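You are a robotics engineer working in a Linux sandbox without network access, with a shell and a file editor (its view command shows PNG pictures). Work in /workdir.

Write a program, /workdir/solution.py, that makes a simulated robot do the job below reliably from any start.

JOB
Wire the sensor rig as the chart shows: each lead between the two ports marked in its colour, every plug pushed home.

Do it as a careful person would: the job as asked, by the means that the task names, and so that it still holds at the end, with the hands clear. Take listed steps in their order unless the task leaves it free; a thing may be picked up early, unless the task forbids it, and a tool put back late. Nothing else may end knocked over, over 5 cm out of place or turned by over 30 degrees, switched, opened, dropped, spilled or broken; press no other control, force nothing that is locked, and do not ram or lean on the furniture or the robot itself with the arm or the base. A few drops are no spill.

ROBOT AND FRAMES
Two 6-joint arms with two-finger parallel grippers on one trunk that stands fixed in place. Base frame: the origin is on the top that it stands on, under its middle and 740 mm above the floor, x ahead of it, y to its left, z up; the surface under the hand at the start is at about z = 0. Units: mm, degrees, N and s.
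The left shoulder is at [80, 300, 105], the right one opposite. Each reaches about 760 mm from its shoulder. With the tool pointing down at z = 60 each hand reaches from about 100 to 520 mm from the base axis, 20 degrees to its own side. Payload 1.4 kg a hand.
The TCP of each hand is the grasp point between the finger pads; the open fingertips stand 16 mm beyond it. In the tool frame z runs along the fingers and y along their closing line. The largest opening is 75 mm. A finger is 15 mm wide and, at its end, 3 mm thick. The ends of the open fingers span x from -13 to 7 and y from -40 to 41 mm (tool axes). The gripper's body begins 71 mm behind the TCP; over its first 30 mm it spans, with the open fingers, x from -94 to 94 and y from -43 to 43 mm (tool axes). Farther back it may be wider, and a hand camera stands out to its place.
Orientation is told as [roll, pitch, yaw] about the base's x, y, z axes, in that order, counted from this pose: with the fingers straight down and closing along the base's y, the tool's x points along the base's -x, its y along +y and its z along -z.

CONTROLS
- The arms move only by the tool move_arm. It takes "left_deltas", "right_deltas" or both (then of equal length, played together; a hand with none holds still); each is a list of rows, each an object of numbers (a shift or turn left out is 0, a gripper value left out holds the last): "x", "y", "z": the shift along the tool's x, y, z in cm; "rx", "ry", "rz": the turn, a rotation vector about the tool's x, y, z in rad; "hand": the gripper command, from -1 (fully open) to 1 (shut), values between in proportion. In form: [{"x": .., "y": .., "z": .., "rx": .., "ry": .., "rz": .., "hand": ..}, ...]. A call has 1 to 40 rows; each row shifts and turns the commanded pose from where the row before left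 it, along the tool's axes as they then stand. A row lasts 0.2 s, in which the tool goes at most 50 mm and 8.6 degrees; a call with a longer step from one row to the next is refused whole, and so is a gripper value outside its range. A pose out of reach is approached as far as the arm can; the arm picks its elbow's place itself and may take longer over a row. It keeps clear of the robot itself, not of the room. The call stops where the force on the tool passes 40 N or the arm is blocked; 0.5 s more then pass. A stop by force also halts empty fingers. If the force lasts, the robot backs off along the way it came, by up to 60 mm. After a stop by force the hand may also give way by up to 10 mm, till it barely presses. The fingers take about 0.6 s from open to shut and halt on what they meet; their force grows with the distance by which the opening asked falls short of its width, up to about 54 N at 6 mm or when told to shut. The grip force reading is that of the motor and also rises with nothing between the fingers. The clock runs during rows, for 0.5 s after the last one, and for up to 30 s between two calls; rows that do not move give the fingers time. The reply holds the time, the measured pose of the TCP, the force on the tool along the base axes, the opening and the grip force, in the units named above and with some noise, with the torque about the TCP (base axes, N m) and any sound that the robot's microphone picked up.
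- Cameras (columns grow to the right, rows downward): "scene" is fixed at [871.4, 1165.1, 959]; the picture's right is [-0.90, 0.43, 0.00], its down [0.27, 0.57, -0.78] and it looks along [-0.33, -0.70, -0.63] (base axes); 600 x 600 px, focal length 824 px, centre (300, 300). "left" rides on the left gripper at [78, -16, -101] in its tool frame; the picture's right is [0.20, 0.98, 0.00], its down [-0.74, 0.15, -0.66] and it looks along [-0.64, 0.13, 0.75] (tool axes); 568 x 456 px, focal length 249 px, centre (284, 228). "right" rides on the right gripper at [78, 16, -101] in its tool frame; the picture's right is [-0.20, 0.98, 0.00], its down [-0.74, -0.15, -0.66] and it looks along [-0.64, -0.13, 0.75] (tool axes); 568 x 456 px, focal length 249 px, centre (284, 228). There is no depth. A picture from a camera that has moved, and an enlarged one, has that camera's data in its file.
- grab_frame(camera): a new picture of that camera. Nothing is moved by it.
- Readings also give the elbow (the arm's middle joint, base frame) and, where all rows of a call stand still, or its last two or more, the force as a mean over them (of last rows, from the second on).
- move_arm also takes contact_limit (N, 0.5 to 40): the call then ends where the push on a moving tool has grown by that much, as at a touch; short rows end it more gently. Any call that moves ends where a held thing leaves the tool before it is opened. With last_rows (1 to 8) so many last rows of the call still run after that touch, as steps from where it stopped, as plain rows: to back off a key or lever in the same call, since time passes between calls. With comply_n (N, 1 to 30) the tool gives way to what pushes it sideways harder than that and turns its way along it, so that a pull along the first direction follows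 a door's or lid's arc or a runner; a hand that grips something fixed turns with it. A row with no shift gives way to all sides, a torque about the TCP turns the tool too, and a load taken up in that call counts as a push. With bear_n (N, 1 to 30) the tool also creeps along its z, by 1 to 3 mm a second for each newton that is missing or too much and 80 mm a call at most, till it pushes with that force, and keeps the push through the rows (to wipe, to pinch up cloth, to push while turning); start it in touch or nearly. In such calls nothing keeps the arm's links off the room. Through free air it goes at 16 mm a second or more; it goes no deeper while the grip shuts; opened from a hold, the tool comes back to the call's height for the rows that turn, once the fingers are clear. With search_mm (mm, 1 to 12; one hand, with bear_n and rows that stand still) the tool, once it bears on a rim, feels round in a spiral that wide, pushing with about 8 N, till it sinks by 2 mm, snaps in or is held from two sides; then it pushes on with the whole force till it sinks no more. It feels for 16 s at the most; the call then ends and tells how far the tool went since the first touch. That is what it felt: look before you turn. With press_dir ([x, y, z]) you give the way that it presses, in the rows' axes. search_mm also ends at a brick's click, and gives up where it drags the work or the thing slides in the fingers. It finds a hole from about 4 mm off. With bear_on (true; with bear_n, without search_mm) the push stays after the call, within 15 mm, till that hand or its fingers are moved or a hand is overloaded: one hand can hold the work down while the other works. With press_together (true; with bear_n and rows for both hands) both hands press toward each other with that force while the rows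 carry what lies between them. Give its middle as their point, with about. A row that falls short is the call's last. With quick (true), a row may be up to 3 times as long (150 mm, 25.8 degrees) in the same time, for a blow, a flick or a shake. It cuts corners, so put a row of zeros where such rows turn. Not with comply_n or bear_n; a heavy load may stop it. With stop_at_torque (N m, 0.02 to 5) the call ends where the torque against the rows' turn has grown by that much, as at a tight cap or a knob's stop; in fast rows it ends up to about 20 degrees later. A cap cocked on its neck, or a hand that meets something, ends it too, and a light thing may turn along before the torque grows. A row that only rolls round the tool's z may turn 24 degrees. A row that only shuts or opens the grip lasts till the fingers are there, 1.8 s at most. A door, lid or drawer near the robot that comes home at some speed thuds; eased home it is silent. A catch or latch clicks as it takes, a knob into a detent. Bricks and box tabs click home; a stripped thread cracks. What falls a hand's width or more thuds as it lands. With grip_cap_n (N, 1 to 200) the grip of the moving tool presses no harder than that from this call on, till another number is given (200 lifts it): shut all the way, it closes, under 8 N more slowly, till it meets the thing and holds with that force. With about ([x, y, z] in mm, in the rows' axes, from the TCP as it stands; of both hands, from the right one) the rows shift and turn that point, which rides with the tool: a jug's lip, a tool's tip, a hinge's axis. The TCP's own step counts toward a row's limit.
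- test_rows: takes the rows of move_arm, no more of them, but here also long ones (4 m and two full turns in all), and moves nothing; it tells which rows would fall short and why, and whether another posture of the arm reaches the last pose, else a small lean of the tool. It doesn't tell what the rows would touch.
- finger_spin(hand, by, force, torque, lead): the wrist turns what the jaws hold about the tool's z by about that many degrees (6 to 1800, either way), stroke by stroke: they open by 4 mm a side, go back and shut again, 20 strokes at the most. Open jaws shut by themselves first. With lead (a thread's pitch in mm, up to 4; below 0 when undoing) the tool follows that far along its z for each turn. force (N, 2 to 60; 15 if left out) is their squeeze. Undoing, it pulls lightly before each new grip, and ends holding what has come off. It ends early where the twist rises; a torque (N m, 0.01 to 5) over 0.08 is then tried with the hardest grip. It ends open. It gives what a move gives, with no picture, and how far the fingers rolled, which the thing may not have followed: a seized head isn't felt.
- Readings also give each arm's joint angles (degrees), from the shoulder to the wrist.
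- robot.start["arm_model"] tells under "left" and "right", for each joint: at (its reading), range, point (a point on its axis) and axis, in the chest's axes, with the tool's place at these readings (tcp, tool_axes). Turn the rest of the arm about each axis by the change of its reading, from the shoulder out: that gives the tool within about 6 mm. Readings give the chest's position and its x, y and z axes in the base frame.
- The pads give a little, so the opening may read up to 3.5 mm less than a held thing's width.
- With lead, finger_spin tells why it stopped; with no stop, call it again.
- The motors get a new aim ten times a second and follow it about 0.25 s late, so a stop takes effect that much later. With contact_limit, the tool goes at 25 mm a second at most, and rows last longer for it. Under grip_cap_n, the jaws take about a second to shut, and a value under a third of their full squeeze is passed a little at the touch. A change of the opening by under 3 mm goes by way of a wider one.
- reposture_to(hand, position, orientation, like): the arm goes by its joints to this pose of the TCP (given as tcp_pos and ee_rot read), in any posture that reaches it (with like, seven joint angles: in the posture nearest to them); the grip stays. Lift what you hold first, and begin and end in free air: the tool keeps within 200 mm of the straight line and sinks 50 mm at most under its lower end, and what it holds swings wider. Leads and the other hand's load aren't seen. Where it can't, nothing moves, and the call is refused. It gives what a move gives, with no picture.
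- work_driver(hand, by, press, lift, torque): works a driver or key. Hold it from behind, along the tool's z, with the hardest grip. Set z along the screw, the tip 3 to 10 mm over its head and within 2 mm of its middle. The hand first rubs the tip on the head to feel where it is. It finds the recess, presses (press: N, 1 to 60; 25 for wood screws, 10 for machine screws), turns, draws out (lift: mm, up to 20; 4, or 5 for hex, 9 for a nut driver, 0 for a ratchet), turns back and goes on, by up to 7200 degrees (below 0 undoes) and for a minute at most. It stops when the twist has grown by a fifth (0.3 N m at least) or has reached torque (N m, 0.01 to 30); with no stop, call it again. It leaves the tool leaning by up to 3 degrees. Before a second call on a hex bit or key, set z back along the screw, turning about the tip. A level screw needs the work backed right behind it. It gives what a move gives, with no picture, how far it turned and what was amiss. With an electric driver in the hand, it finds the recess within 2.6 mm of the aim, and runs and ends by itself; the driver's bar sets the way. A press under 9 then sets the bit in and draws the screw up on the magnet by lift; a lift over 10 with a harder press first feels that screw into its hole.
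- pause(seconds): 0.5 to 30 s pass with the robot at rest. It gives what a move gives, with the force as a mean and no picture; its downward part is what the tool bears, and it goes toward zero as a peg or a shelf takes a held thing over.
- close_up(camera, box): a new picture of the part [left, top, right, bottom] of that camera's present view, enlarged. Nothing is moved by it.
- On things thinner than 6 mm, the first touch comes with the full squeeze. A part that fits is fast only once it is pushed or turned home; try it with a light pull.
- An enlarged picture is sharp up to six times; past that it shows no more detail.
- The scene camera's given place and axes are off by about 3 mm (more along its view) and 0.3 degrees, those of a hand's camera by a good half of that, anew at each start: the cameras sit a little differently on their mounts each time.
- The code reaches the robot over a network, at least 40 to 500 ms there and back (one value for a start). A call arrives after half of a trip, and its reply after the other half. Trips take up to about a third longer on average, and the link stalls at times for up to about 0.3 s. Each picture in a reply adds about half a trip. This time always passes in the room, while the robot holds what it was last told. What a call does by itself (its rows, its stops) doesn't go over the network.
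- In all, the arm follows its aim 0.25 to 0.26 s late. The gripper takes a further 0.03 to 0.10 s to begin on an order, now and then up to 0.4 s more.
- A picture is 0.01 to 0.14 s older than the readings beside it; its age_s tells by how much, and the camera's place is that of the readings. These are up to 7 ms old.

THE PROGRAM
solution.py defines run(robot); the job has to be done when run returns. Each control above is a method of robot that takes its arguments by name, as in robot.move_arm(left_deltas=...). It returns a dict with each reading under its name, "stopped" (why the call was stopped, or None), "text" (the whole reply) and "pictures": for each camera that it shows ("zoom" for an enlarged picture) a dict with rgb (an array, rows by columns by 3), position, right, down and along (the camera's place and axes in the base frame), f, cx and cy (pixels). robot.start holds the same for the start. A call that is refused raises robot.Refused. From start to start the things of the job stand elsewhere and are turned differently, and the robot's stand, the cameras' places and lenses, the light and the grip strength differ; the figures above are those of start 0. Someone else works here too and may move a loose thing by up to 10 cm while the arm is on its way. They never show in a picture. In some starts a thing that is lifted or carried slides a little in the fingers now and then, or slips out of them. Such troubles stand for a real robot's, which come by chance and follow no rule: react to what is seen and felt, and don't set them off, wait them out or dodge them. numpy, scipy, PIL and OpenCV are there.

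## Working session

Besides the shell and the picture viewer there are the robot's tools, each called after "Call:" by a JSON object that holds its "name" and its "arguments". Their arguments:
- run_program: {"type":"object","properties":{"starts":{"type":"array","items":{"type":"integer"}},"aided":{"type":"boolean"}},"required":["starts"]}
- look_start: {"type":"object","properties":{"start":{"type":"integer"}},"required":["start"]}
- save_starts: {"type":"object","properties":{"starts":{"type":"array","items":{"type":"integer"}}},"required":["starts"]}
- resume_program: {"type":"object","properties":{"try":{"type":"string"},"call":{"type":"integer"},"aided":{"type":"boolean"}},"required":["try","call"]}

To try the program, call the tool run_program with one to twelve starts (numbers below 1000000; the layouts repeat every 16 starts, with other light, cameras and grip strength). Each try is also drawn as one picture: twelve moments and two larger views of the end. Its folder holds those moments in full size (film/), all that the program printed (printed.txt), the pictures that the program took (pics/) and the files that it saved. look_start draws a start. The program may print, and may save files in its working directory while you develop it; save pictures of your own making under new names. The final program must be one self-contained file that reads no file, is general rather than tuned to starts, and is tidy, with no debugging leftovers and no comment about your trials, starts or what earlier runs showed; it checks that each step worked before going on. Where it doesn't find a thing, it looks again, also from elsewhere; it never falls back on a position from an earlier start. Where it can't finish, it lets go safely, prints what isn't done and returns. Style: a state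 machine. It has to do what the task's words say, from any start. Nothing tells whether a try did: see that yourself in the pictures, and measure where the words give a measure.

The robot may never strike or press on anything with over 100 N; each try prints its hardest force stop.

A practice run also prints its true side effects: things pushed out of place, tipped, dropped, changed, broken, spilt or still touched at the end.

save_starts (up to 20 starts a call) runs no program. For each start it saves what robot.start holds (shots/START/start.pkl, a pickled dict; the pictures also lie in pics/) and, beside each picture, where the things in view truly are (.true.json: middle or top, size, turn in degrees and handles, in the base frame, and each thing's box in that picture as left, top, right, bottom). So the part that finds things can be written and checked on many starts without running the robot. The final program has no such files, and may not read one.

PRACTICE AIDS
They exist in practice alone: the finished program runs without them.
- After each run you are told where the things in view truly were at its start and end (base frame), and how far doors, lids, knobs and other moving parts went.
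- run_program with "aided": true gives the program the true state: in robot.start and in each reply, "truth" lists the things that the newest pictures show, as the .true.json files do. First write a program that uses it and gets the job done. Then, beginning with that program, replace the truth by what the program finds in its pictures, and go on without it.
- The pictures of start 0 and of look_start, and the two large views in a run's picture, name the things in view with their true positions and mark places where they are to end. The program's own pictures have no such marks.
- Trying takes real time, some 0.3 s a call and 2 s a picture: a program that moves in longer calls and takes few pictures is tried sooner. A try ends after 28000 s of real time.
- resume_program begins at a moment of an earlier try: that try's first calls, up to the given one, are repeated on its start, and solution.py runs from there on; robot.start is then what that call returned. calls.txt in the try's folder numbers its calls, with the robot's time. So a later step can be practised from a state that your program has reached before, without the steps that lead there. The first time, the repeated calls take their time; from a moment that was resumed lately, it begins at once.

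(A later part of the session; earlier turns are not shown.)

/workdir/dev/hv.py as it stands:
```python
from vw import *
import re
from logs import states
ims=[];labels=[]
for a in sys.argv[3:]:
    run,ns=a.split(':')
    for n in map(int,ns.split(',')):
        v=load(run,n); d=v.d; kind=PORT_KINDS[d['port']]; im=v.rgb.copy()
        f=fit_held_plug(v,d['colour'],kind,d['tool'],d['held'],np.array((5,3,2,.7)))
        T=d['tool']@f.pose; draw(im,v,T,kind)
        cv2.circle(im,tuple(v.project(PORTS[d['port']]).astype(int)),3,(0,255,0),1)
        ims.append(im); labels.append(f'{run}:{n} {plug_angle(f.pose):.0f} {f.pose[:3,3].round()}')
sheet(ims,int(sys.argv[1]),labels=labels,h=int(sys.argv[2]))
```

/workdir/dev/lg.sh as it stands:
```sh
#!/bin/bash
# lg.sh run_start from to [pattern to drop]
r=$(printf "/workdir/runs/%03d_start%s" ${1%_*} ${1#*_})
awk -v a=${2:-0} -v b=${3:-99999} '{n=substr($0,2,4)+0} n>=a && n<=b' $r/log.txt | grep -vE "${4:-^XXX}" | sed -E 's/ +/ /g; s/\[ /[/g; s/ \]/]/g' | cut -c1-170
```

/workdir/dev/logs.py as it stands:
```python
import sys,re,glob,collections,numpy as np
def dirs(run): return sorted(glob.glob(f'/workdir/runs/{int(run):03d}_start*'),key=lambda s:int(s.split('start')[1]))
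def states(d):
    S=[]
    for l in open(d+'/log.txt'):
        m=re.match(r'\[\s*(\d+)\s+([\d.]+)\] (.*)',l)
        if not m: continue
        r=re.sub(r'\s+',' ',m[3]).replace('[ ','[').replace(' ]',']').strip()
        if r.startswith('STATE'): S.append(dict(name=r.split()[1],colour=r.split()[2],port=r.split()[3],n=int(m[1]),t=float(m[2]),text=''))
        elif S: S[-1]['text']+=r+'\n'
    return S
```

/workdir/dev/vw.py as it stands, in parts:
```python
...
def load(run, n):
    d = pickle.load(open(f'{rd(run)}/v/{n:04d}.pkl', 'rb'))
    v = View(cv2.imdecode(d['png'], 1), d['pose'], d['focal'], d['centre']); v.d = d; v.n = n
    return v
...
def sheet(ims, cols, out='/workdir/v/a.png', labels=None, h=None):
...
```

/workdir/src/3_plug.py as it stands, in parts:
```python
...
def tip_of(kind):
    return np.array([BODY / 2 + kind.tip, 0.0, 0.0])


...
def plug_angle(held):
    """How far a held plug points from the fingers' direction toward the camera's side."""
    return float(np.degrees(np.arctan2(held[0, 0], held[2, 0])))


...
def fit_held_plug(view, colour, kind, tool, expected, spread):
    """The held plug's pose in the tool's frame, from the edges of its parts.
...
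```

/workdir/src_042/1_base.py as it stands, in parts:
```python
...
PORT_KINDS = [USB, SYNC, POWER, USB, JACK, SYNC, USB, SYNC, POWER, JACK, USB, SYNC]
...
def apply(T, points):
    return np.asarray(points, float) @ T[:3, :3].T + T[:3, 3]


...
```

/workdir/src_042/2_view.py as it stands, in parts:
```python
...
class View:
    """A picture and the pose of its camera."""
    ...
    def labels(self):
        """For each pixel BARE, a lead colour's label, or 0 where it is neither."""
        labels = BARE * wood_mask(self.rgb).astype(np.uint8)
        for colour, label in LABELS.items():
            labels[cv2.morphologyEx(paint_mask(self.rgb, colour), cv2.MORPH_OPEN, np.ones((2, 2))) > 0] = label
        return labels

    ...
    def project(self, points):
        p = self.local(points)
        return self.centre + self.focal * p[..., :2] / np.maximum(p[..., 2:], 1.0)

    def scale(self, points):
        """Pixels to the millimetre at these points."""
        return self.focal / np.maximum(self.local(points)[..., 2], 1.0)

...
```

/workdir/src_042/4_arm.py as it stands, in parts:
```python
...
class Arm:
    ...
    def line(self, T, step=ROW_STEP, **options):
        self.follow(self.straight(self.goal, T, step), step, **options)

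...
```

View /workdir/v/a.png

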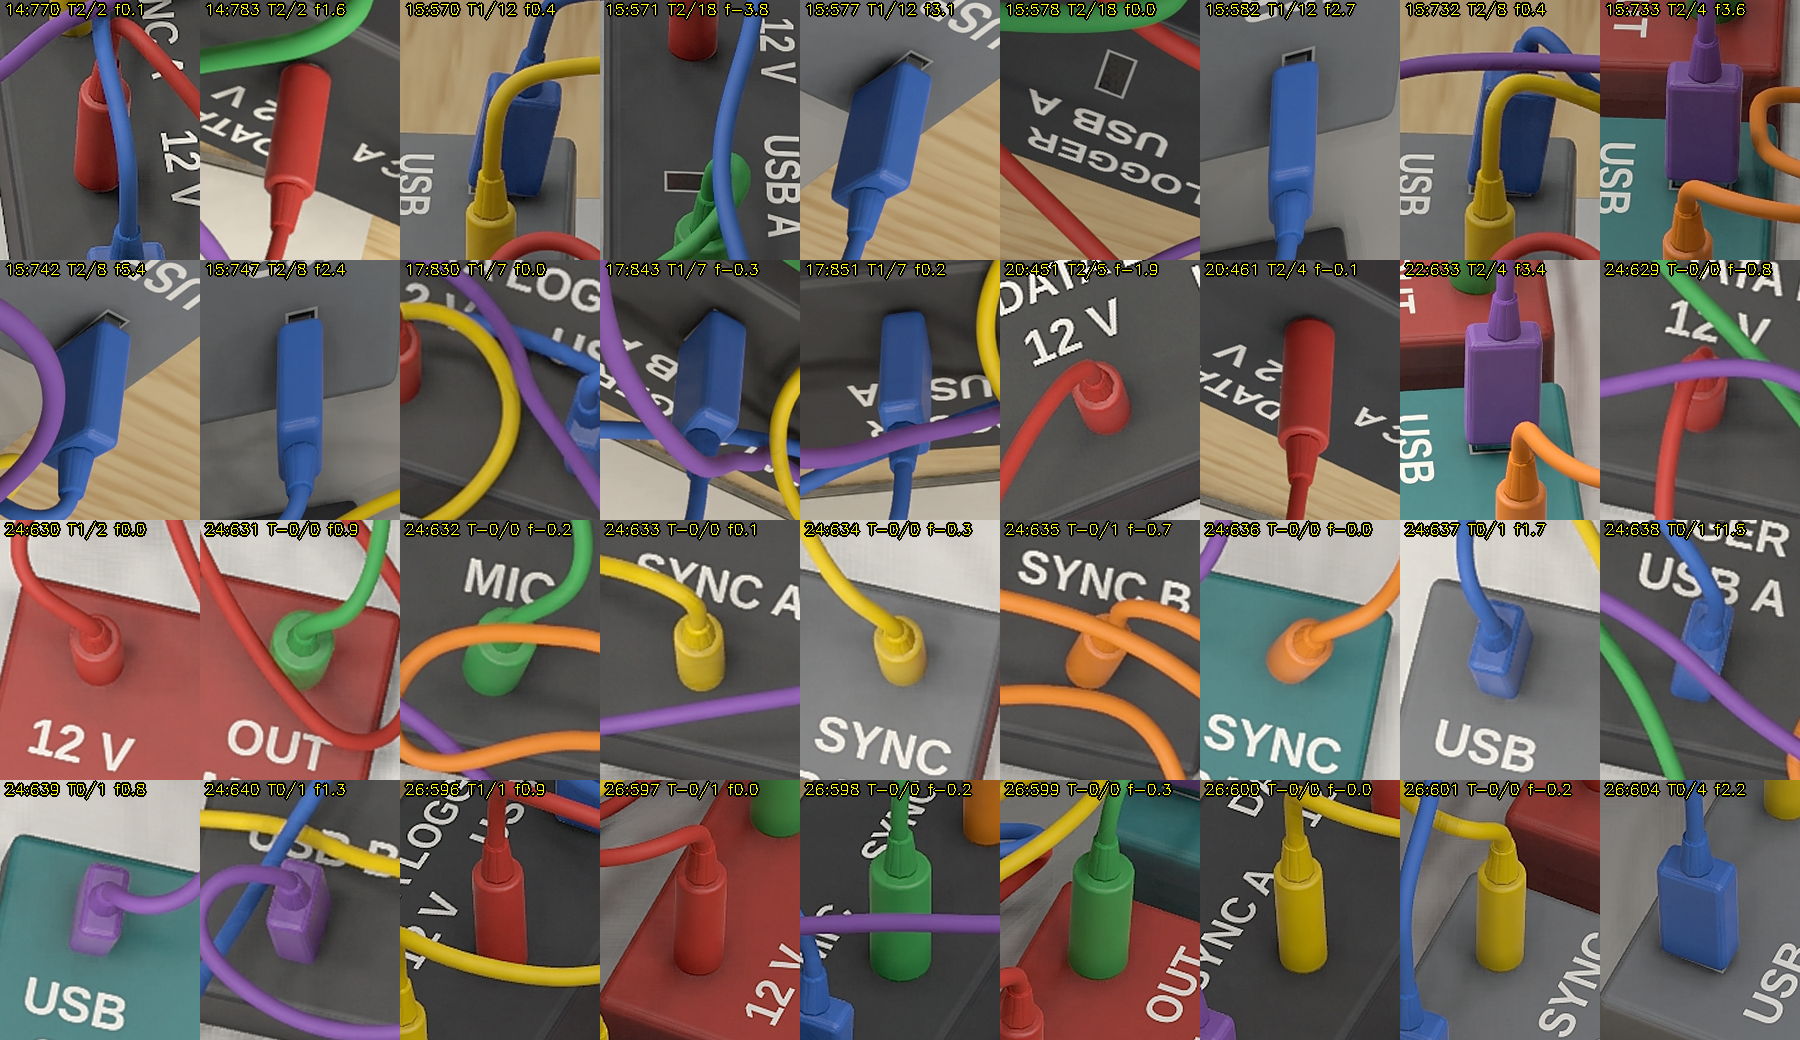

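```bash
cd /workdir/dev && ./sm.sh 43_28 301 620 -t | cut -c1-230 | head -70
```

```text
@302 493s SEARCH orange 5 L304:.70(250,71,6;-178) @304PICK L306:.70(250,72,7;-178) H321:85>87c10,13 W(153,-66;180,-31) H338:20>5c2,12 !alt v338 q 1.00 phi 58>62.4 c [-4.8 -0.6 18.4] tip [20.9 -0.6 31.9] o 9.50 (0.7s) sc 27 T none!
@604 1200s SEARCH orange 11 L608:.36(188,93,6;149) L609:.29(248,23,6;131) L610:.26(239,35,6;131) L613:.17(149,33,14;-50) L614:.48(190,98,6;151) L615:.35(188,-13,5;-49) L616:.33(130,60,14;133) L619:.23(178,64,14;133)
```

```bash
cd /workdir/dev && ./lg.sh 43_28 338 430 'drift\|grip' | cut -c1-170 | grep -v " move " | head -60; grep "held v" ../runs/043_start28/log.txt | sed -n '14,44p' | cut -c1-170
```

```text
[338 540.6] drift [2.1 0.5 0.3]
[338 540.6] held v338 q 1.00 phi 20>5.0 c [2.4 -1.1 12.3] tip [5. -1.1 41.2] o 9.50 (0.7s) sc 51 T none
[338 540.6] alt v338 q 1.00 phi 58>62.4 c [-4.8 -0.6 18.4] tip [20.9 -0.6 31.9] o 9.50 (0.7s) sc 27 T none
[338 540.6] STATE line_up orange 5
[340 545.3] drift [2. 0.3 0.4]
[340 545.3] held v340 q 1.00 phi 5>4.9 c [2.6 -1.1 12.1] tip [5.1 -1.1 41.] o 9.50 (0.8s) sc 56 T none
[340 545.3] port [([1.0, 1.0], 0.6)]
[340 545.3] STATE touch orange 5
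[343 550.8] STATE push orange 5
[344 568.3] seek (24.0, 5.0) False tip [-0.5 0.2 1.1]
[345 569.2] STOPPED row 2: the force on the tool changed by as much as was asked
[345 569.2] press (1.0,) None tip [-3. -0.9 3.8]
[346 570.3] STATE line_up orange 5
[348 571.4] drift [2. 0.7 0.4]
[348 571.4] held v348 q 1.00 phi 5>5.2 c [2.2 -1. 12.7] tip [4.9 -1. 41.5] o 9.50 (0.5s) sc 53 T none
[348 571.4] port []
[348 571.4] STATE touch orange 5
[353 579.0] STATE push orange 5
[354 596.8] seek (24.0, 5.0) False tip [1.6 0.8 1.1]
[355 597.7] STOPPED row 1: the force on the tool changed by as much as was asked
[355 597.7] press (1.0,) None tip [-0.3 0.1 3.1]
[356 598.8] STATE line_up orange 5
[358 599.9] drift [1.9 0.5 0.5]
[358 599.9] held v358 q 1.00 phi 5>5.3 c [2. -0.9 12.9] tip [4.7 -0.9 41.8] o 9.50 (0.6s) sc 53 T none
[358 599.9] port []
[358 599.9] STATE touch orange 5
[362 606.7] STATE push orange 5
[363 624.1] seek (24.0, 5.0) False tip [2.5 3.3 0.4]
[364 625.1] STOPPED row 2: the force on the tool changed by as much as was asked
[364 625.1] press (1.0,) None tip [-1.3 1.9 3.3]
[365 626.2] STATE line_up orange 5
[367 627.3] drift [1.9 0.2 0.6]
[367 627.3] held v367 q 1.00 phi 5>5.2 c [2.2 -0.9 12.6] tip [4.8 -0.9 41.5] o 9.50 (0.6s) sc 55 T none
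[367 627.3] port []
[367 627.3] STATE touch orange 5
[372 635.0] STATE push orange 5
[373 652.4] seek (24.0, 5.0) False tip [0.9 1.1 0.7]
[374 653.4] STOPPED row 2: the force on the tool changed by as much as was asked
[374 653.4] press (1.0,) None tip [-2.2 -0.2 3.3]
[375 654.5] STATE line_up orange 5
[377 655.6] drift [2.2 0.4 0.5]
[377 655.6] held v377 q 1.00 phi 5>5.3 c [2.1 -0.9 12.7] tip [4.7 -0.9 41.6] o 9.50 (0.8s) sc 54 T none
[377 655.6] port []
[377 655.6] STATE touch orange 5
[382 663.8] STATE push orange 5
[383 681.2] seek (24.0, 5.0) False tip [2.5 1.9 0.7]
[384 682.2] STOPPED row 2: the force on the tool changed by as much as was asked
[384 682.2] press (1.0,) None tip [0.8 1. 3.]
[385 683.3] STATE line_up orange 5
[385 683.3] STATE lay_down orange 5
[385 683.3] laydown [222.2 -113.2 40.] az -113 el 25 roll -0 (0.6s)
[388 689.9] grip 25.00 None -> 24.70
[389 691.0] STATE pick orange 5
[389 691.0] grasp ('[223.3 -110. 15.6] az -112 el 5 roll 0', 27.0, 0, True) (0.2s)
[391 693.0] loose v391 q 0.97 [213.8 -120.5 6.5] az -97 el -2 roll 0 (0.2s) T none
[391 693.0] grasp ('[214.9 -111.9 16.3] az -97 el 3 roll -0', 27.0, 0, True) (0.2s)
[394 697.5] grip 0.00 60.00 -> 9.70
[396 698.8] drift [1. 1.1 0.2]
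[396 698.8] held v396 q 1.00 phi 85>85.4 c [10.8 -0.4 11.5] tip [39.7 -0.4 13.9] o 9.70 (0.7s) sc 56 T none
[396 698.8] STATE turn orange 5
[ 235  386.0]   held v235 q 1.00 phi 84>86.2 c [ 9.4 -0.1 15.8] tip [38.4 -0.1 17.7] o 9.50 (0.8s) sc 32 T dz -3.3 dxy [-4. -8.] tilt 90.1/88
[ 250  407.1]   held v250 q 1.00 phi 20>8.3 c [ 6.5 -0.8 16.8] tip [10.7 -0.8 45.5] o 9.60 (0.7s) sc 53 T dz 4.0 dxy [ 1. -5.] tilt 14.5/16
[ 252  412.1]   held v252 q 1.00 phi 8>8.5 c [ 6.6 -0.9 16.4] tip [10.9 -0.9 45.1] o 9.70 (0.8s) sc 56 T dz 3.5 dxy [-0. -3.] tilt 0.3/2
[ 271  446.9]   held v271 q 1.00 phi 84>83.3 c [11.6 -0.3 11.3] tip [40.5 -0.3 14.6] o 9.80 (0.8s) sc 46 T dz 1.5 dxy [-5. -8.] tilt 86.8/87
[ 291  474.7]   held v291 q 1.00 phi 20>13.1 c [-0.1 -0.3 20.9] tip [ 6.5 -0.3 49.2] o 9.90 (0.8s) sc 54 T dz 1.1 dxy [-1. -7.] tilt 16.3/17
[ 293  479.2]   held v293 q 0.89 phi 13>13.2 c [-0.2 -0.2 21.2] tip [ 6.4 -0.2 49.4] o 9.90 (0.6s) sc 53 T dz -0.4 dxy [-2. -4.] tilt 0.3/1
[ 321  519.0]   held v321 q 1.00 phi 85>87.2 c [10.4  0.  12.7] tip [39.3  0.  14.1] o 9.50 (0.7s) sc 46 T none
[ 338  540.6]   held v338 q 1.00 phi 20>5.0 c [ 2.4 -1.1 12.3] tip [ 5.  -1.1 41.2] o 9.50 (0.7s) sc 51 T none
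[ 340  545.3]   held v340 q 1.00 phi 5>4.9 c [ 2.6 -1.1 12.1] tip [ 5.1 -1.1 41. ] o 9.50 (0.8s) sc 56 T none
[ 348  571.4]   held v348 q 1.00 phi 5>5.2 c [ 2.2 -1.  12.7] tip [ 4.9 -1.  41.5] o 9.50 (0.5s) sc 53 T none
[ 358  599.9]   held v358 q 1.00 phi 5>5.3 c [ 2.  -0.9 12.9] tip [ 4.7 -0.9 41.8] o 9.50 (0.6s) sc 53 T none
[ 367  627.3]   held v367 q 1.00 phi 5>5.2 c [ 2.2 -0.9 12.6] tip [ 4.8 -0.9 41.5] o 9.50 (0.6s) sc 55 T none
[ 377  655.6]   held v377 q 1.00 phi 5>5.3 c [ 2.1 -0.9 12.7] tip [ 4.7 -0.9 41.6] o 9.50 (0.8s) sc 54 T none
[ 396  698.8]   held v396 q 1.00 phi 85>85.4 c [10.8 -0.4 11.5] tip [39.7 -0.4 13.9] o 9.70 (0.7s) sc 56 T none
[ 411  720.4]   held v411 q 1.00 phi 20>15.2 c [ 2.  -1.  13.6] tip [ 9.6 -1.  41.5] o 9.90 (0.7s) sc 57 T none
[ 413  725.2]   held v413 q 1.00 phi 15>15.3 c [ 1.7 -1.  14. ] tip [ 9.4 -1.  41.9] o 9.90 (0.7s) sc 46 T none
[ 423  753.4]   held v423 q 1.00 phi 15>18.6 c [-0.4 -0.5 16.8] tip [ 8.9 -0.5 44.3] o 9.80 (0.8s) sc 51 T none
[ 433  782.6]   held v433 q 1.00 phi 19>16.2 c [ 0.9 -0.8 15.1] tip [ 9.  -0.8 43. ] o 9.80 (0.8s) sc 51 T none
[ 443  811.6]   held v443 q 1.00 phi 16>18.8 c [-0.8 -0.4 17.3] tip [ 8.6 -0.4 44.7] o 9.80 (0.6s) sc 50 T none
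[ 453  840.0]   held v453 q 1.00 phi 19>16.1 c [ 1.2 -0.9 14.7] tip [ 9.2 -0.9 42.6] o 9.80 (0.8s) sc 47 T none
[ 472  884.6]   held v472 q 1.00 phi 85>83.4 c [ 9.1 -0.6  6.8] tip [37.9 -0.6 10.2] o 10.00 (0.9s) sc 52 T none
[ 486  903.3]   held v486 q 1.00 phi 20>5.1 c [ 2.1 -0.9 12.1] tip [ 4.7 -0.9 40.9] o 9.80 (0.8s) sc 51 T none
[ 488  908.0]   held v488 q 1.00 phi 5>5.1 c [ 2.2 -1.  12. ] tip [ 4.8 -1.  40.9] o 9.80 (0.7s) sc 55 T none
[ 498  935.9]   held v498 q 1.00 phi 5>5.5 c [ 1.6 -0.9 12.8] tip [ 4.4 -0.9 41.7] o 9.80 (0.7s) sc 53 T none
[ 508  964.6]   held v508 q 1.00 phi 6>5.2 c [ 2.2 -0.9 12. ] tip [ 4.8 -0.9 40.9] o 9.80 (0.8s) sc 53 T none
[ 518  993.3]   held v518 q 1.00 phi 5>5.4 c [ 1.8 -0.9 12.6] tip [ 4.5 -0.9 41.4] o 9.80 (0.8s) sc 54 T none
[ 528 1022.1]   held v528 q 1.00 phi 5>5.1 c [ 2.2 -1.  11.9] tip [ 4.8 -1.  40.8] o 9.80 (0.6s) sc 53 T none
[ 547 1065.9]   held v547 q 1.00 phi 80>78.6 c [ 8.1 -0.4  9.3] tip [36.6 -0.4 15.1] o 9.70 (0.8s) sc 52 T none
[ 563 1088.7]   held v563 q 1.00 phi 20>3.5 c [ 2.3 -1.1 12.3] tip [ 4.  -1.1 41.3] o 9.70 (0.7s) sc 51 T none
[ 565 1093.3]   held v565 q 1.00 phi 3>3.5 c [ 2.4 -1.1 12.2] tip [ 4.1 -1.1 41.1] o 9.70 (0.8s) sc 55 T none
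[ 575 1121.0]   held v575 q 1.00 phi 3>3.8 c [ 1.9 -1.  12.9] tip [ 3.8 -1.  41.8] o 9.70 (0.7s) sc 53 T none
```

```bash
cd /workdir/dev && python3 hv.py 4 340 43_28:340,348,358,367,413,423,488,565; ./lg.sh 43_28 339 345 'drift\|grip' | cut -c1-170; grep -n "learn" ../runs/043_start28/log.txt | tail -1
```

```text
[339 545.3] move [121.4 46.1 97.4] az 180 el -5 roll 0 err [-0.1 0.4 -0.6] 0.1deg o 9.50 tip [120. 45.4 55.3]
[340 545.3] drift [2. 0.3 0.4]
[340 545.3] held v340 q 1.00 phi 5>4.9 c [2.6 -1.1 12.1] tip [5.1 -1.1 41.] o 9.50 (0.8s) sc 56 T none
[340 545.3] port [([1.0, 1.0], 0.6)]
[340 545.3] STATE touch orange 5
[341 548.3] move [131.7 46.1 73.1] az 180 el -5 roll 0 err [-0.4 -0.2 12.] 0.5deg o 9.50 tip [129.6 45.2 43.9]
[342 550.0] move [120.4 45.9 87.1] az 180 el -5 roll 0 err [-1. 0.5 1.7] 0.4deg o 9.50 tip [119. 45.8 45.6]
[343 550.8] move [120.4 45.9 87.1] az 180 el -5 roll 0 err [0.2 -0.1 0.] 0.3deg o 9.50 tip [120.2 45.1 43.9]
[343 550.8] STATE push orange 5
[344 568.3] seek (24.0, 5.0) False tip [-0.5 0.2 1.1]
[345 569.2] STOPPED row 2: the force on the tool changed by as much as was asked
[345 569.2] press (1.0,) None tip [-3. -0.9 3.8]
33:[  15   33.9]   learn [13.04, 19.2, 0.17, 0.29, -0.4, -2.35, 0.21, -0.28, 0.25, 0.03, 2.81, 1.74, 0.87, -0.88, -2.66, 0.15, 0.13, 0.02] (0.1s)
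```

View /workdir/v/a.png

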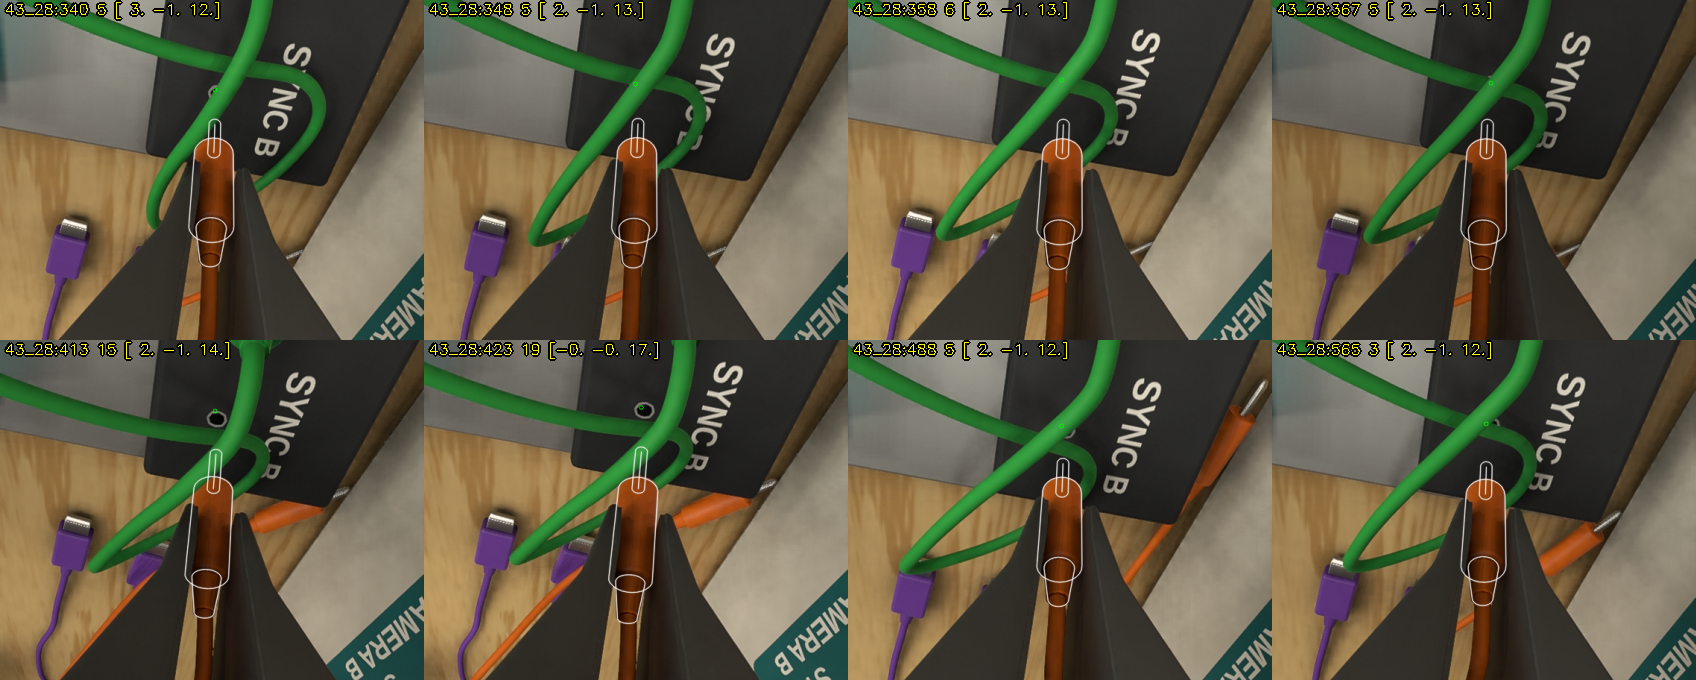

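```bash
cd /workdir/dev && ./lg.sh 43_28 412 462 'drift\|grip\|STOPPED\|STATE\|held' | cut -c1-150;  ./lg.sh 43_28 596 604 'drift\|grip' | cut -c1-150; ./lg.sh 43_28 645 670 'drift\|grip\|LEAN' | cut -c1-150
```

```text
[412 725.2] move [118.5 46. 98.5] az 180 el -15 roll 0 err [1.2 1.6 -3.6] 0.8deg o 9.90 tip [121.7 46.2 52.3]
[413 725.2] drift [2.4 0.6 0.6]
[413 725.2] held v413 q 1.00 phi 15>15.3 c [1.7 -1. 14.] tip [9.4 -1. 41.9] o 9.90 (0.7s) sc 46 T none
[413 725.2] port [([2.5, 0.9], 0.87)]
[413 725.2] STATE touch orange 5
[414 728.1] move [129.6 46.8 76.1] az 180 el -15 roll 0 err [1.5 0.7 9.3] 0.7deg o 9.90 tip [133.4 46.9 42.4]
[415 729.8] move [116.7 46.3 91.3] az 180 el -15 roll 0 err [1.4 1.6 -1.8] 0.5deg o 9.90 tip [123.4 47.5 43.5]
[416 730.7] move [116.7 46.3 91.3] az 180 el -15 roll 0 err [0.8 1.5 -1.8] 0.5deg o 9.90 tip [122.8 47.3 43.5]
[417 731.7] move [116.7 46.3 91.3] az 180 el -15 roll 0 err [0.6 0.4 -1.8] 0.6deg o 9.80 tip [122.6 46.1 43.5]
[418 732.6] move [116.7 46.3 91.3] az 180 el -15 roll 0 err [1. -0.9 -1.7] 0.7deg o 9.80 tip [123. 44.6 43.6]
[418 732.6] STATE push orange 5
[419 750.2] seek (24.0, 5.0) False tip [3.8 0.6 -1.4]
[420 751.2] STOPPED row 2: the force on the tool changed by as much as was asked
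[420 751.2] press (1.0,) None tip [2.9 -1.1 0.6]
[421 752.3] move [119.2 43. 110.7] az 180 el -14 roll 2 err [0.2 -0.4 -5.3] 0.4deg o 9.80 tip [123.2 43.2 59.2]
[421 752.3] STATE line_up orange 5
[422 753.4] move [115.2 45.6 102.1] az 180 el -15 roll 0 err [1.2 -0.1 -1.3] 0.5deg o 9.80 tip [121.5 45.3 54.6]
[423 753.4] drift [2.1 0.8 0.6]
[423 753.4] held v423 q 1.00 phi 15>18.6 c [-0.4 -0.5 16.8] tip [8.9 -0.5 44.3] o 9.80 (0.8s) sc 51 T none
[423 753.4] port [([0.7, 1.0], 0.9)]
[423 753.4] STATE touch orange 5
[424 756.6] move [114.7 36.5 77.1] az 180 el -19 roll 0 err [1.5 1.5 7.7] 0.3deg o 9.80 tip [121.8 37.6 40.]
[425 758.9] move [114. 46.4 89.9] az 180 el -19 roll 0 err [1.8 1.9 -3.5] 0.4deg o 9.80 tip [122.5 47.9 40.8]
[426 759.8] move [114. 46.4 89.9] az 180 el -19 roll 0 err [0.9 -0.5 -1.7] 0.4deg o 9.80 tip [121.6 45.3 42.7]
[427 760.7] move [114. 46.4 89.9] az 180 el -19 roll 0 err [-0. -0.5 -1.5] 0.4deg o 9.80 tip [120.6 45.3 42.9]
[428 761.5] move [114. 46.4 89.9] az 180 el -19 roll 0 err [-0.8 -0.6 0.1] 0.4deg o 9.80 tip [119.8 45.2 44.5]
[428 761.5] STATE push orange 5
[429 779.4] seek (24.0, 5.0) False tip [1. 3.1 -1.6]
[430 780.4] STOPPED row 2: the force on the tool changed by as much as was asked
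[430 780.4] press (1.0,) None tip [0.1 2.1 0.8]
[431 781.5] move [114.7 45. 110.4] az 179 el -17 roll 3 err [-0.2 -1.5 -4.7] 0.6deg o 9.80 tip [120. 45.1 60.]
[431 781.5] STATE line_up orange 5
[432 782.6] move [113.6 45.4 101.5] az 180 el -19 roll 0 err [1.4 -0.4 -2.] 0.2deg o 9.80 tip [121.6 44.6 54.]
[433 782.6] drift [1.6 0.7 0.6]
[433 782.6] held v433 q 1.00 phi 19>16.2 c [0.9 -0.8 15.1] tip [9. -0.8 43.] o 9.80 (0.8s) sc 51 T none
[433 782.6] port [([1.0, 0.6], 0.87)]
[433 782.6] STATE touch orange 5
[434 785.8] move [117.3 56.4 76.2] az 180 el -16 roll 0 err [1.5 1.3 8.9] 0.7deg o 9.80 tip [122.3 57.3 41.4]
[435 788.1] move [115.3 46.1 90.4] az 180 el -16 roll 0 err [2.2 0.4 -1.5] 0.5deg o 9.80 tip [123.2 46.1 42.9]
[436 789.0] move [115.3 46.1 90.4] az 180 el -16 roll 0 err [1.2 0.7 -1.3] 0.5deg o 9.80 tip [122.2 46.4 43.2]
[437 789.9] move [115.3 46.1 90.4] az 180 el -16 roll 0 err [-0.3 0.3 -1.] 0.5deg o 9.80 tip [120.6 46. 43.5]
[438 790.7] move [115.3 46.1 90.4] az 180 el -16 roll 0 err [0. 0.2 -1.] 0.5deg o 9.80 tip [121. 45.9 43.5]
[438 790.7] STATE push orange 5
[439 808.4] seek (24.0, 5.0) False tip [1.7 2.3 -1.3]
[440 809.4] STOPPED row 2: the force on the tool changed by as much as was asked
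[440 809.4] press (1.0,) None tip [0.7 1.1 0.7]
[441 810.5] move [116.8 44.5 110.7] az 180 el -14 roll 3 err [-0.5 -0.5 -6.1] 0.4deg o 9.80 tip [120.3 45.2 58.5]
[441 810.5] STATE line_up orange 5
[442 811.6] move [114.8 45.5 101.9] az 180 el -16 roll 0 err [1. -0.3 -3.6] 0.2deg o 9.80 tip [121.2 44.7 52.3]
[443 811.6] drift [1.6 0.6 0.7]
[443 811.6] held v443 q 1.00 phi 16>18.8 c [-0.8 -0.4 17.3] tip [8.6 -0.4 44.7] o 9.80 (0.6s) sc 50 T none
[443 811.6] port [([0.8, 0.8], 0.9)]
[443 811.6] STATE touch orange 5
[444 814.5] move [104.2 46.2 77.5] az 180 el -19 roll 0 err [1.3 1.5 7.4] 0.5deg o 9.80 tip [111.8 47.7 39.7]
[445 816.8] move [113.7 46.1 90.] az 180 el -19 roll 0 err [2.8 0.5 -3.4] 0.3deg o 9.80 tip [123.5 46.1 41.]
[446 817.6] move [113.7 46.1 90.] az 180 el -19 roll 0 err [-0.5 0.1 -1.1] 0.3deg o 9.80 tip [120.2 45.7 43.3]
[447 818.5] move [113.7 46.1 90.] az 180 el -19 roll 0 err [-1.1 0. -1.3] 0.4deg o 9.80 tip [119.5 45.6 43.1]
[448 819.3] move [113.7 46.1 90.] az 180 el -19 roll 0 err [-0.7 0.2 -0.3] 0.3deg o 9.80 tip [119.9 45.8 44.1]
[448 819.3] STATE push orange 5
[449 837.0] seek (24.0, 5.0) False tip [1.3 3. -1.5]
[450 837.9] STOPPED row 1: the force on the tool changed by as much as was asked
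[450 837.9] press (1.0,) None tip [0.1 2.3 0.5]
[451 839.0] move [114.5 45.9 110.2] az 180 el -17 roll 2 err [-0.8 1. -2.2] 0.1deg o 9.80 tip [119.4 48.2 62.2]
[451 839.0] STATE line_up orange 5
[452 840.0] move [113.2 45.4 101.6] az 180 el -19 roll 0 err [-0.3 1.3 -3.2] 0.2deg o 9.80 tip [119.9 46.3 52.8]
[453 840.0] drift [1.9 0.5 0.8]
[453 840.0] held v453 q 1.00 phi 19>16.1 c [1.2 -0.9 14.7] tip [9.2 -0.9 42.6] o 9.80 (0.8s) sc 47 T none
[453 840.0] port [([0.9, 0.7], 0.85)]
[453 840.0] STATE touch orange 5
[454 843.4] move [127.6 46.5 75.9] az 180 el -16 roll 0 err [1. 1.4 8.9] 0.7deg o 9.80 tip [131.9 47.4 41.4]
[455 845.7] move [115.6 46.2 90.] az 180 el -16 roll 0 err [0.6 0.3 -3.1] 0.6deg o 9.80 tip [121.6 45.7 41.4]
[456 846.5] move [115.6 46.2 90.] az 180 el -16 roll 0 err [0.5 0.3 -2.5] 0.6deg o 9.80 tip [121.4 45.6 42.]
[457 847.4] move [115.6 46.2 90.] az 180 el -16 roll 0 err [0.2 -0.1 -1.1] 0.7deg o 9.80 tip [121.1 45.1 43.4]
[458 848.2] move [115.6 46.2 90.] az 180 el -16 roll 0 err [0.3 0.4 -0.5] 0.7deg o 9.80 tip [121.2 45.7 44.]
[458 848.2] STATE push orange 5
[459 866.1] seek (24.0, 5.0) False tip [0.9 2.7 -1.2]
[460 867.1] STOPPED row 2: the force on the tool changed by as much as was asked
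[460 867.1] press (1.0,) None tip [0.2 1.9 1.]
[461 868.2] move [116.3 45.3 110.6] az 180 el -15 roll 3 err [0.4 0. -5.2] 0.3deg o 9.80 tip [120.7 46.7 59.7]
[461 868.2] STATE line_up orange 5
[461 868.2] STATE lay_down orange 5
[461 868.2] laydown [283.6 -93.7 39.8] az -125 el 25 roll 0 (0.5s)
[462 872.4] move [283.7 -93.8 54.7] az -125 el 25 roll 0 err [0.5 2.2 -1.3] 0.7deg o 9.80 tip [270. -113.4 15.4]
[596 1181.2] move [111.1 45.9 73.8] az 180 el -4 roll 0 err [3.8 -0.2 4.2] 1.0deg o 9.70 tip [114.6 45.1 36.1]
[597 1183.3] move [123.1 46.3 82.7] az 180 el -4 roll 0 err [-4.1 -0.3 -3.] 1.4deg o 9.70 tip [115.1 44.5 41.]
[598 1184.2] move [123.1 46.3 82.7] az 180 el -4 roll 0 err [-3.2 -0.1 -2.4] 1.4deg o 9.70 tip [116. 44.6 41.6]
[599 1185.0] move [123.1 46.3 82.7] az 180 el -4 roll 0 err [-3.1 -0.4 -1.7] 1.5deg o 9.70 tip [116.1 44.3 42.3]
[600 1185.9] move [123.1 46.3 82.7] az 180 el -4 roll 0 err [-2.6 -0.5 -0.7] 1.7deg o 9.70 tip [116.5 44.1 43.4]
[600 1185.9] STATE push orange 5
[601 1198.2] heard snap
[601 1198.2] STOPPED row 1: it sank and bears again, or is held from two sides
[601 1198.2] seek (24.0, 5.0) True tip [-6.1 -0.6 -6.5]
[601 1198.2] STATE release orange 5
[602 1199.2] grip 23.70 None -> 23.90
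[603 1200.5] move [117.8 45.6 142.1] az -180 el -2 roll 0 err [-0.3 1.8 -3.6] 0.2deg o 23.90 tip [113.6 46.1 99.8]
[603 1200.5] STATE choose orange 5
[604 1200.5] STATE search orange 11
[645 1257.5] heard pop
[645 1257.5] move [123.8 44.2 111.1] az -15 el -10 roll -1 err [-0.7 -0.2 -7.4] 0.6deg o 9.90 tip [120. 44.8 61.1]
[645 1257.5] laydown [276.8 -136.1 38.8] az -51 el 25 roll 0 (0.6s)
[646 1262.9] move [120.1 45.1 450.] az -86 el -70 roll -0 err [-3.4 2.9 -5.2] 0.9deg o 9.90 tip [113.6 86.2 425.8]
[647 1267.4] move [277. -136.1 450.] az -130 el -70 roll -0 err [-1.4 0.8 -3.3] 0.5deg o 9.90 tip [300.3 -105.8 428.2]
[648 1270.7] move [277. -136.1 300.] az -130 el -70 roll -0 err [-2.7 0.6 -1.9] 0.5deg o 9.90 tip [299. -106. 279.5]
[649 1270.7] drift [0.7 0.6 0.8]
[649 1270.7] held v649 q 1.00 phi 10>8.4 c [0.3 -0.6 11.1] tip [4.5 -0.6 39.8] o 9.90 (0.6s) sc 52 T none
[649 1270.7] STATE line_up orange 5
[650 1275.0] move [118.8 44.3 95.9] az -128 el -8 roll 0 err [4.4 4.4 -2.9] 0.4deg o 9.90 tip [124.7 49.3 53.]
[651 1275.0] drift [1.2 0.8 0.6]
[651 1275.0] held v651 q 1.00 phi 8>8.1 c [-0.1 -0.9 11.6] tip [4. -0.9 40.3] o 9.90 (0.6s) sc 35 T none
[651 1275.0] port [([0.2, 1.1], 0.86)]
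[651 1275.0] STATE touch orange 5
[652 1278.0] move [124.4 53. 72.8] az -128 el -8 roll 0 err [0.8 2.4 8.5] 0.5deg o 9.90 tip [127.3 56.3 40.9]
[653 1279.6] move [117.7 44. 86.5] az -128 el -8 roll 0 err [0.2 1.8 -3.9] 0.5deg o 9.90 tip [120.5 47.4 40.5]
[654 1280.4] move [117.7 44. 86.5] az -128 el -8 roll 0 err [-0.2 0. -1.7] 0.6deg o 9.90 tip [120.2 45.5 42.7]
[655 1281.3] move [117.7 44. 86.5] az -128 el -8 roll 0 err [0.5 0.7 -0.2] 0.6deg o 9.90 tip [120.8 46.2 44.2]
[655 1281.3] STATE push orange 5
[656 1293.7] heard snap
[656 1293.7] STOPPED row 1: it sank and bears again, or is held from two sides
[656 1293.7] seek (24.0, 5.0) True tip [0.1 -0.6 -13.8]
[656 1293.7] STATE release orange 5
[657 1294.8] grip 23.90 None -> 23.90
[658 1296.0] move [119.1 44. 138.3] az -127 el -5 roll 0 err [0.2 1.6 -4.4] 0.3deg o 23.90 tip [120.5 45.9 91.7]
[658 1296.0] STATE choose orange 5
[659 1296.0] STATE search orange 11
[660 1296.0] spots v660 [[244, -124]]
[661 1296.0] loose v661 q 0.12 [232.2 -115.9 5.5] az -39 el 0 roll -0 (0.4s) T none
[662 1301.1] move [79.1 21.8 136.5] az -78 el 0 roll 0 err [1.7 -1.1 -2.5] 0.7deg o 23.90 
[663 1301.1] spots v663 [[71, 30], [88, 34]]
[664 1301.1] loose v664 q 0.17 [90.2 32.1 45.5] az -116 el -0 roll 0 (0.4s) T none
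[665 1301.1] loose v665 q 0.18 [87. 27.5 45.5] az -118 el -0 roll 0 (0.3s) T none
[666 1305.7] move [256.5 50.7 136.2] az -108 el -5 roll -0 err [0.4 0.9 -2.] 0.4deg o 23.90 
[667 1305.7] spots v667 []
[668 1308.7] move [255.9 -77.4 135.9] az -117 el 5 roll 0 err [-0.5 0.2 -1.3] 0.5deg o 23.90 
[669 1308.7] spots v669 [[226, -113], [148, -74], [17, 47], [34, -84]]
[670 1308.7] loose v670 q 0.86 [231.2 -117.2 8.9] az -33 el -14 roll -0 (0.3s) T none
[670 1308.7] grasp ('[225.8 -113.7 20.4] az -33 el -9 roll 0', 27.0, 0, True) (0.2s)
[670 1308.7] STATE pick orange 11
[670 1308.7] grasp ('[225.8 -113.7 20.4] az -33 el -9 roll 0', 27.0, 0, True) (0.2s)
```

```bash
cd /workdir/dev && cat > hq.py <<'E'
from vw import *
ims=[];labels=[]
for a in sys.argv[2:]:
    run,ns=a.split(':')
    for n in map(int,ns.split(',')):
        v=load(run,n); d=v.d; kind=PORT_KINDS[d['port']]
        f=fit_held_plug(v,d['colour'],kind,d['tool'],d['held'],np.array((5,3,2,.7))); T=d['tool']@f.pose
        c=v.project(apply(T,(10,0,0))); r=26*v.scale(T[:3,3]); k=200/r
        M=np.array([[k,0,110-c[0]*k],[0,k,200-c[1]*k]]); im=cv2.warpAffine(v.rgb,M,(220,400),flags=cv2.INTER_CUBIC); im=np.clip(255*(im/255.)**0.55,0,255).astype(np.uint8)
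        v2=View(im,v.pose,v.focal*k,v.centre*k+M[:,2]); u=v2.project(apply(T,tip_of(kind))).astype(int); cv2.line(im,(u[0]+25,u[1]),(u[0]+60,u[1]),(255,255,0),1); cv2.line(im,(u[0],u[1]-40),(u[0],u[1]-20),(255,255,0),1)
        ims.append(im); labels.append(f'{run}:{n} {plug_angle(f.pose):.0f}')
sheet(ims,int(sys.argv[1]),labels=labels)
E
python3 hq.py 8 43_28:338,340,411,413,423,488,565,651; cat pu.py
```

```text
import re, sys, glob, numpy as np
rows = []
for run in sys.argv[1:]:
  for d in sorted(glob.glob(f'/workdir/runs/{int(run):03d}_start*')):
    L = open(d + '/log.txt').read().split('\n'); tag = f"{run}_{d.split('start')[-1]}"
    idx = [i for i, l in enumerate(L) if 'STATE' in l] + [len(L)]
    for a, i in enumerate(idx[:-4]):
        if 'STATE line_up' not in L[i] or 'STATE push' not in L[idx[a + 2]]: continue
        h = [re.search(r'q (\S+) phi \S+>(\S+) c \[\s*(\S+)\s+(\S+)\s+(\S+)\s*\].* o (\S+) .*?(T .*)?$', l) for l in L[i:idx[a + 1]] if ' held v' in l][0]
        seg = L[idx[a + 2]:idx[a + 3]]; tips = [np.array(re.search(r'tip \[(.*)\]', l)[1].split(), float) for l in seg if re.search(r' (seek|press) ', l)]
        ok = any('snap' in l for l in seg); port = int(L[i].split()[-1]); first = 'STATE push' not in L[idx[a - 1]]
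        pl = [l for l in L[i:idx[a + 1]] if ' port [' in l]
        rows.append((tag, int(L[i][1:5]), L[i].split()[-2], port, first, ok, float(h[1]), float(h[2]), float(h[3]), float(h[5]), float(h[6]), tips, h[7], pl[0].split('port')[1] if pl else ''))
for name, cs in (('usb', ('blue', 'purple')), ('sync', ('yellow', 'orange')), ('power', ('red',)), ('jack', ('green',))):
    for lo, hi in ((-30, 0), (0, 10), (10, 20), (20, 26), (26, 45)):
        R = [r for r in rows if r[2] in cs and lo <= r[7] < hi and r[4]]
        if R: print(name, lo, hi, 'n', len(R), 'ok', sum(r[5] for r in R), 'jam', sum((not r[5]) and r[11][-1][2] < -4 for r in R if r[11]))
for r in rows:
    if not r[5]: print(*r[:4], 'first' if r[4] else 'again', f'q{r[6]} phi {r[7]:.0f} c {r[8]:.0f},{r[9]:.0f} o {r[10]}', r[11] and r[11][0].tolist(), r[12], r[13][:28])
```

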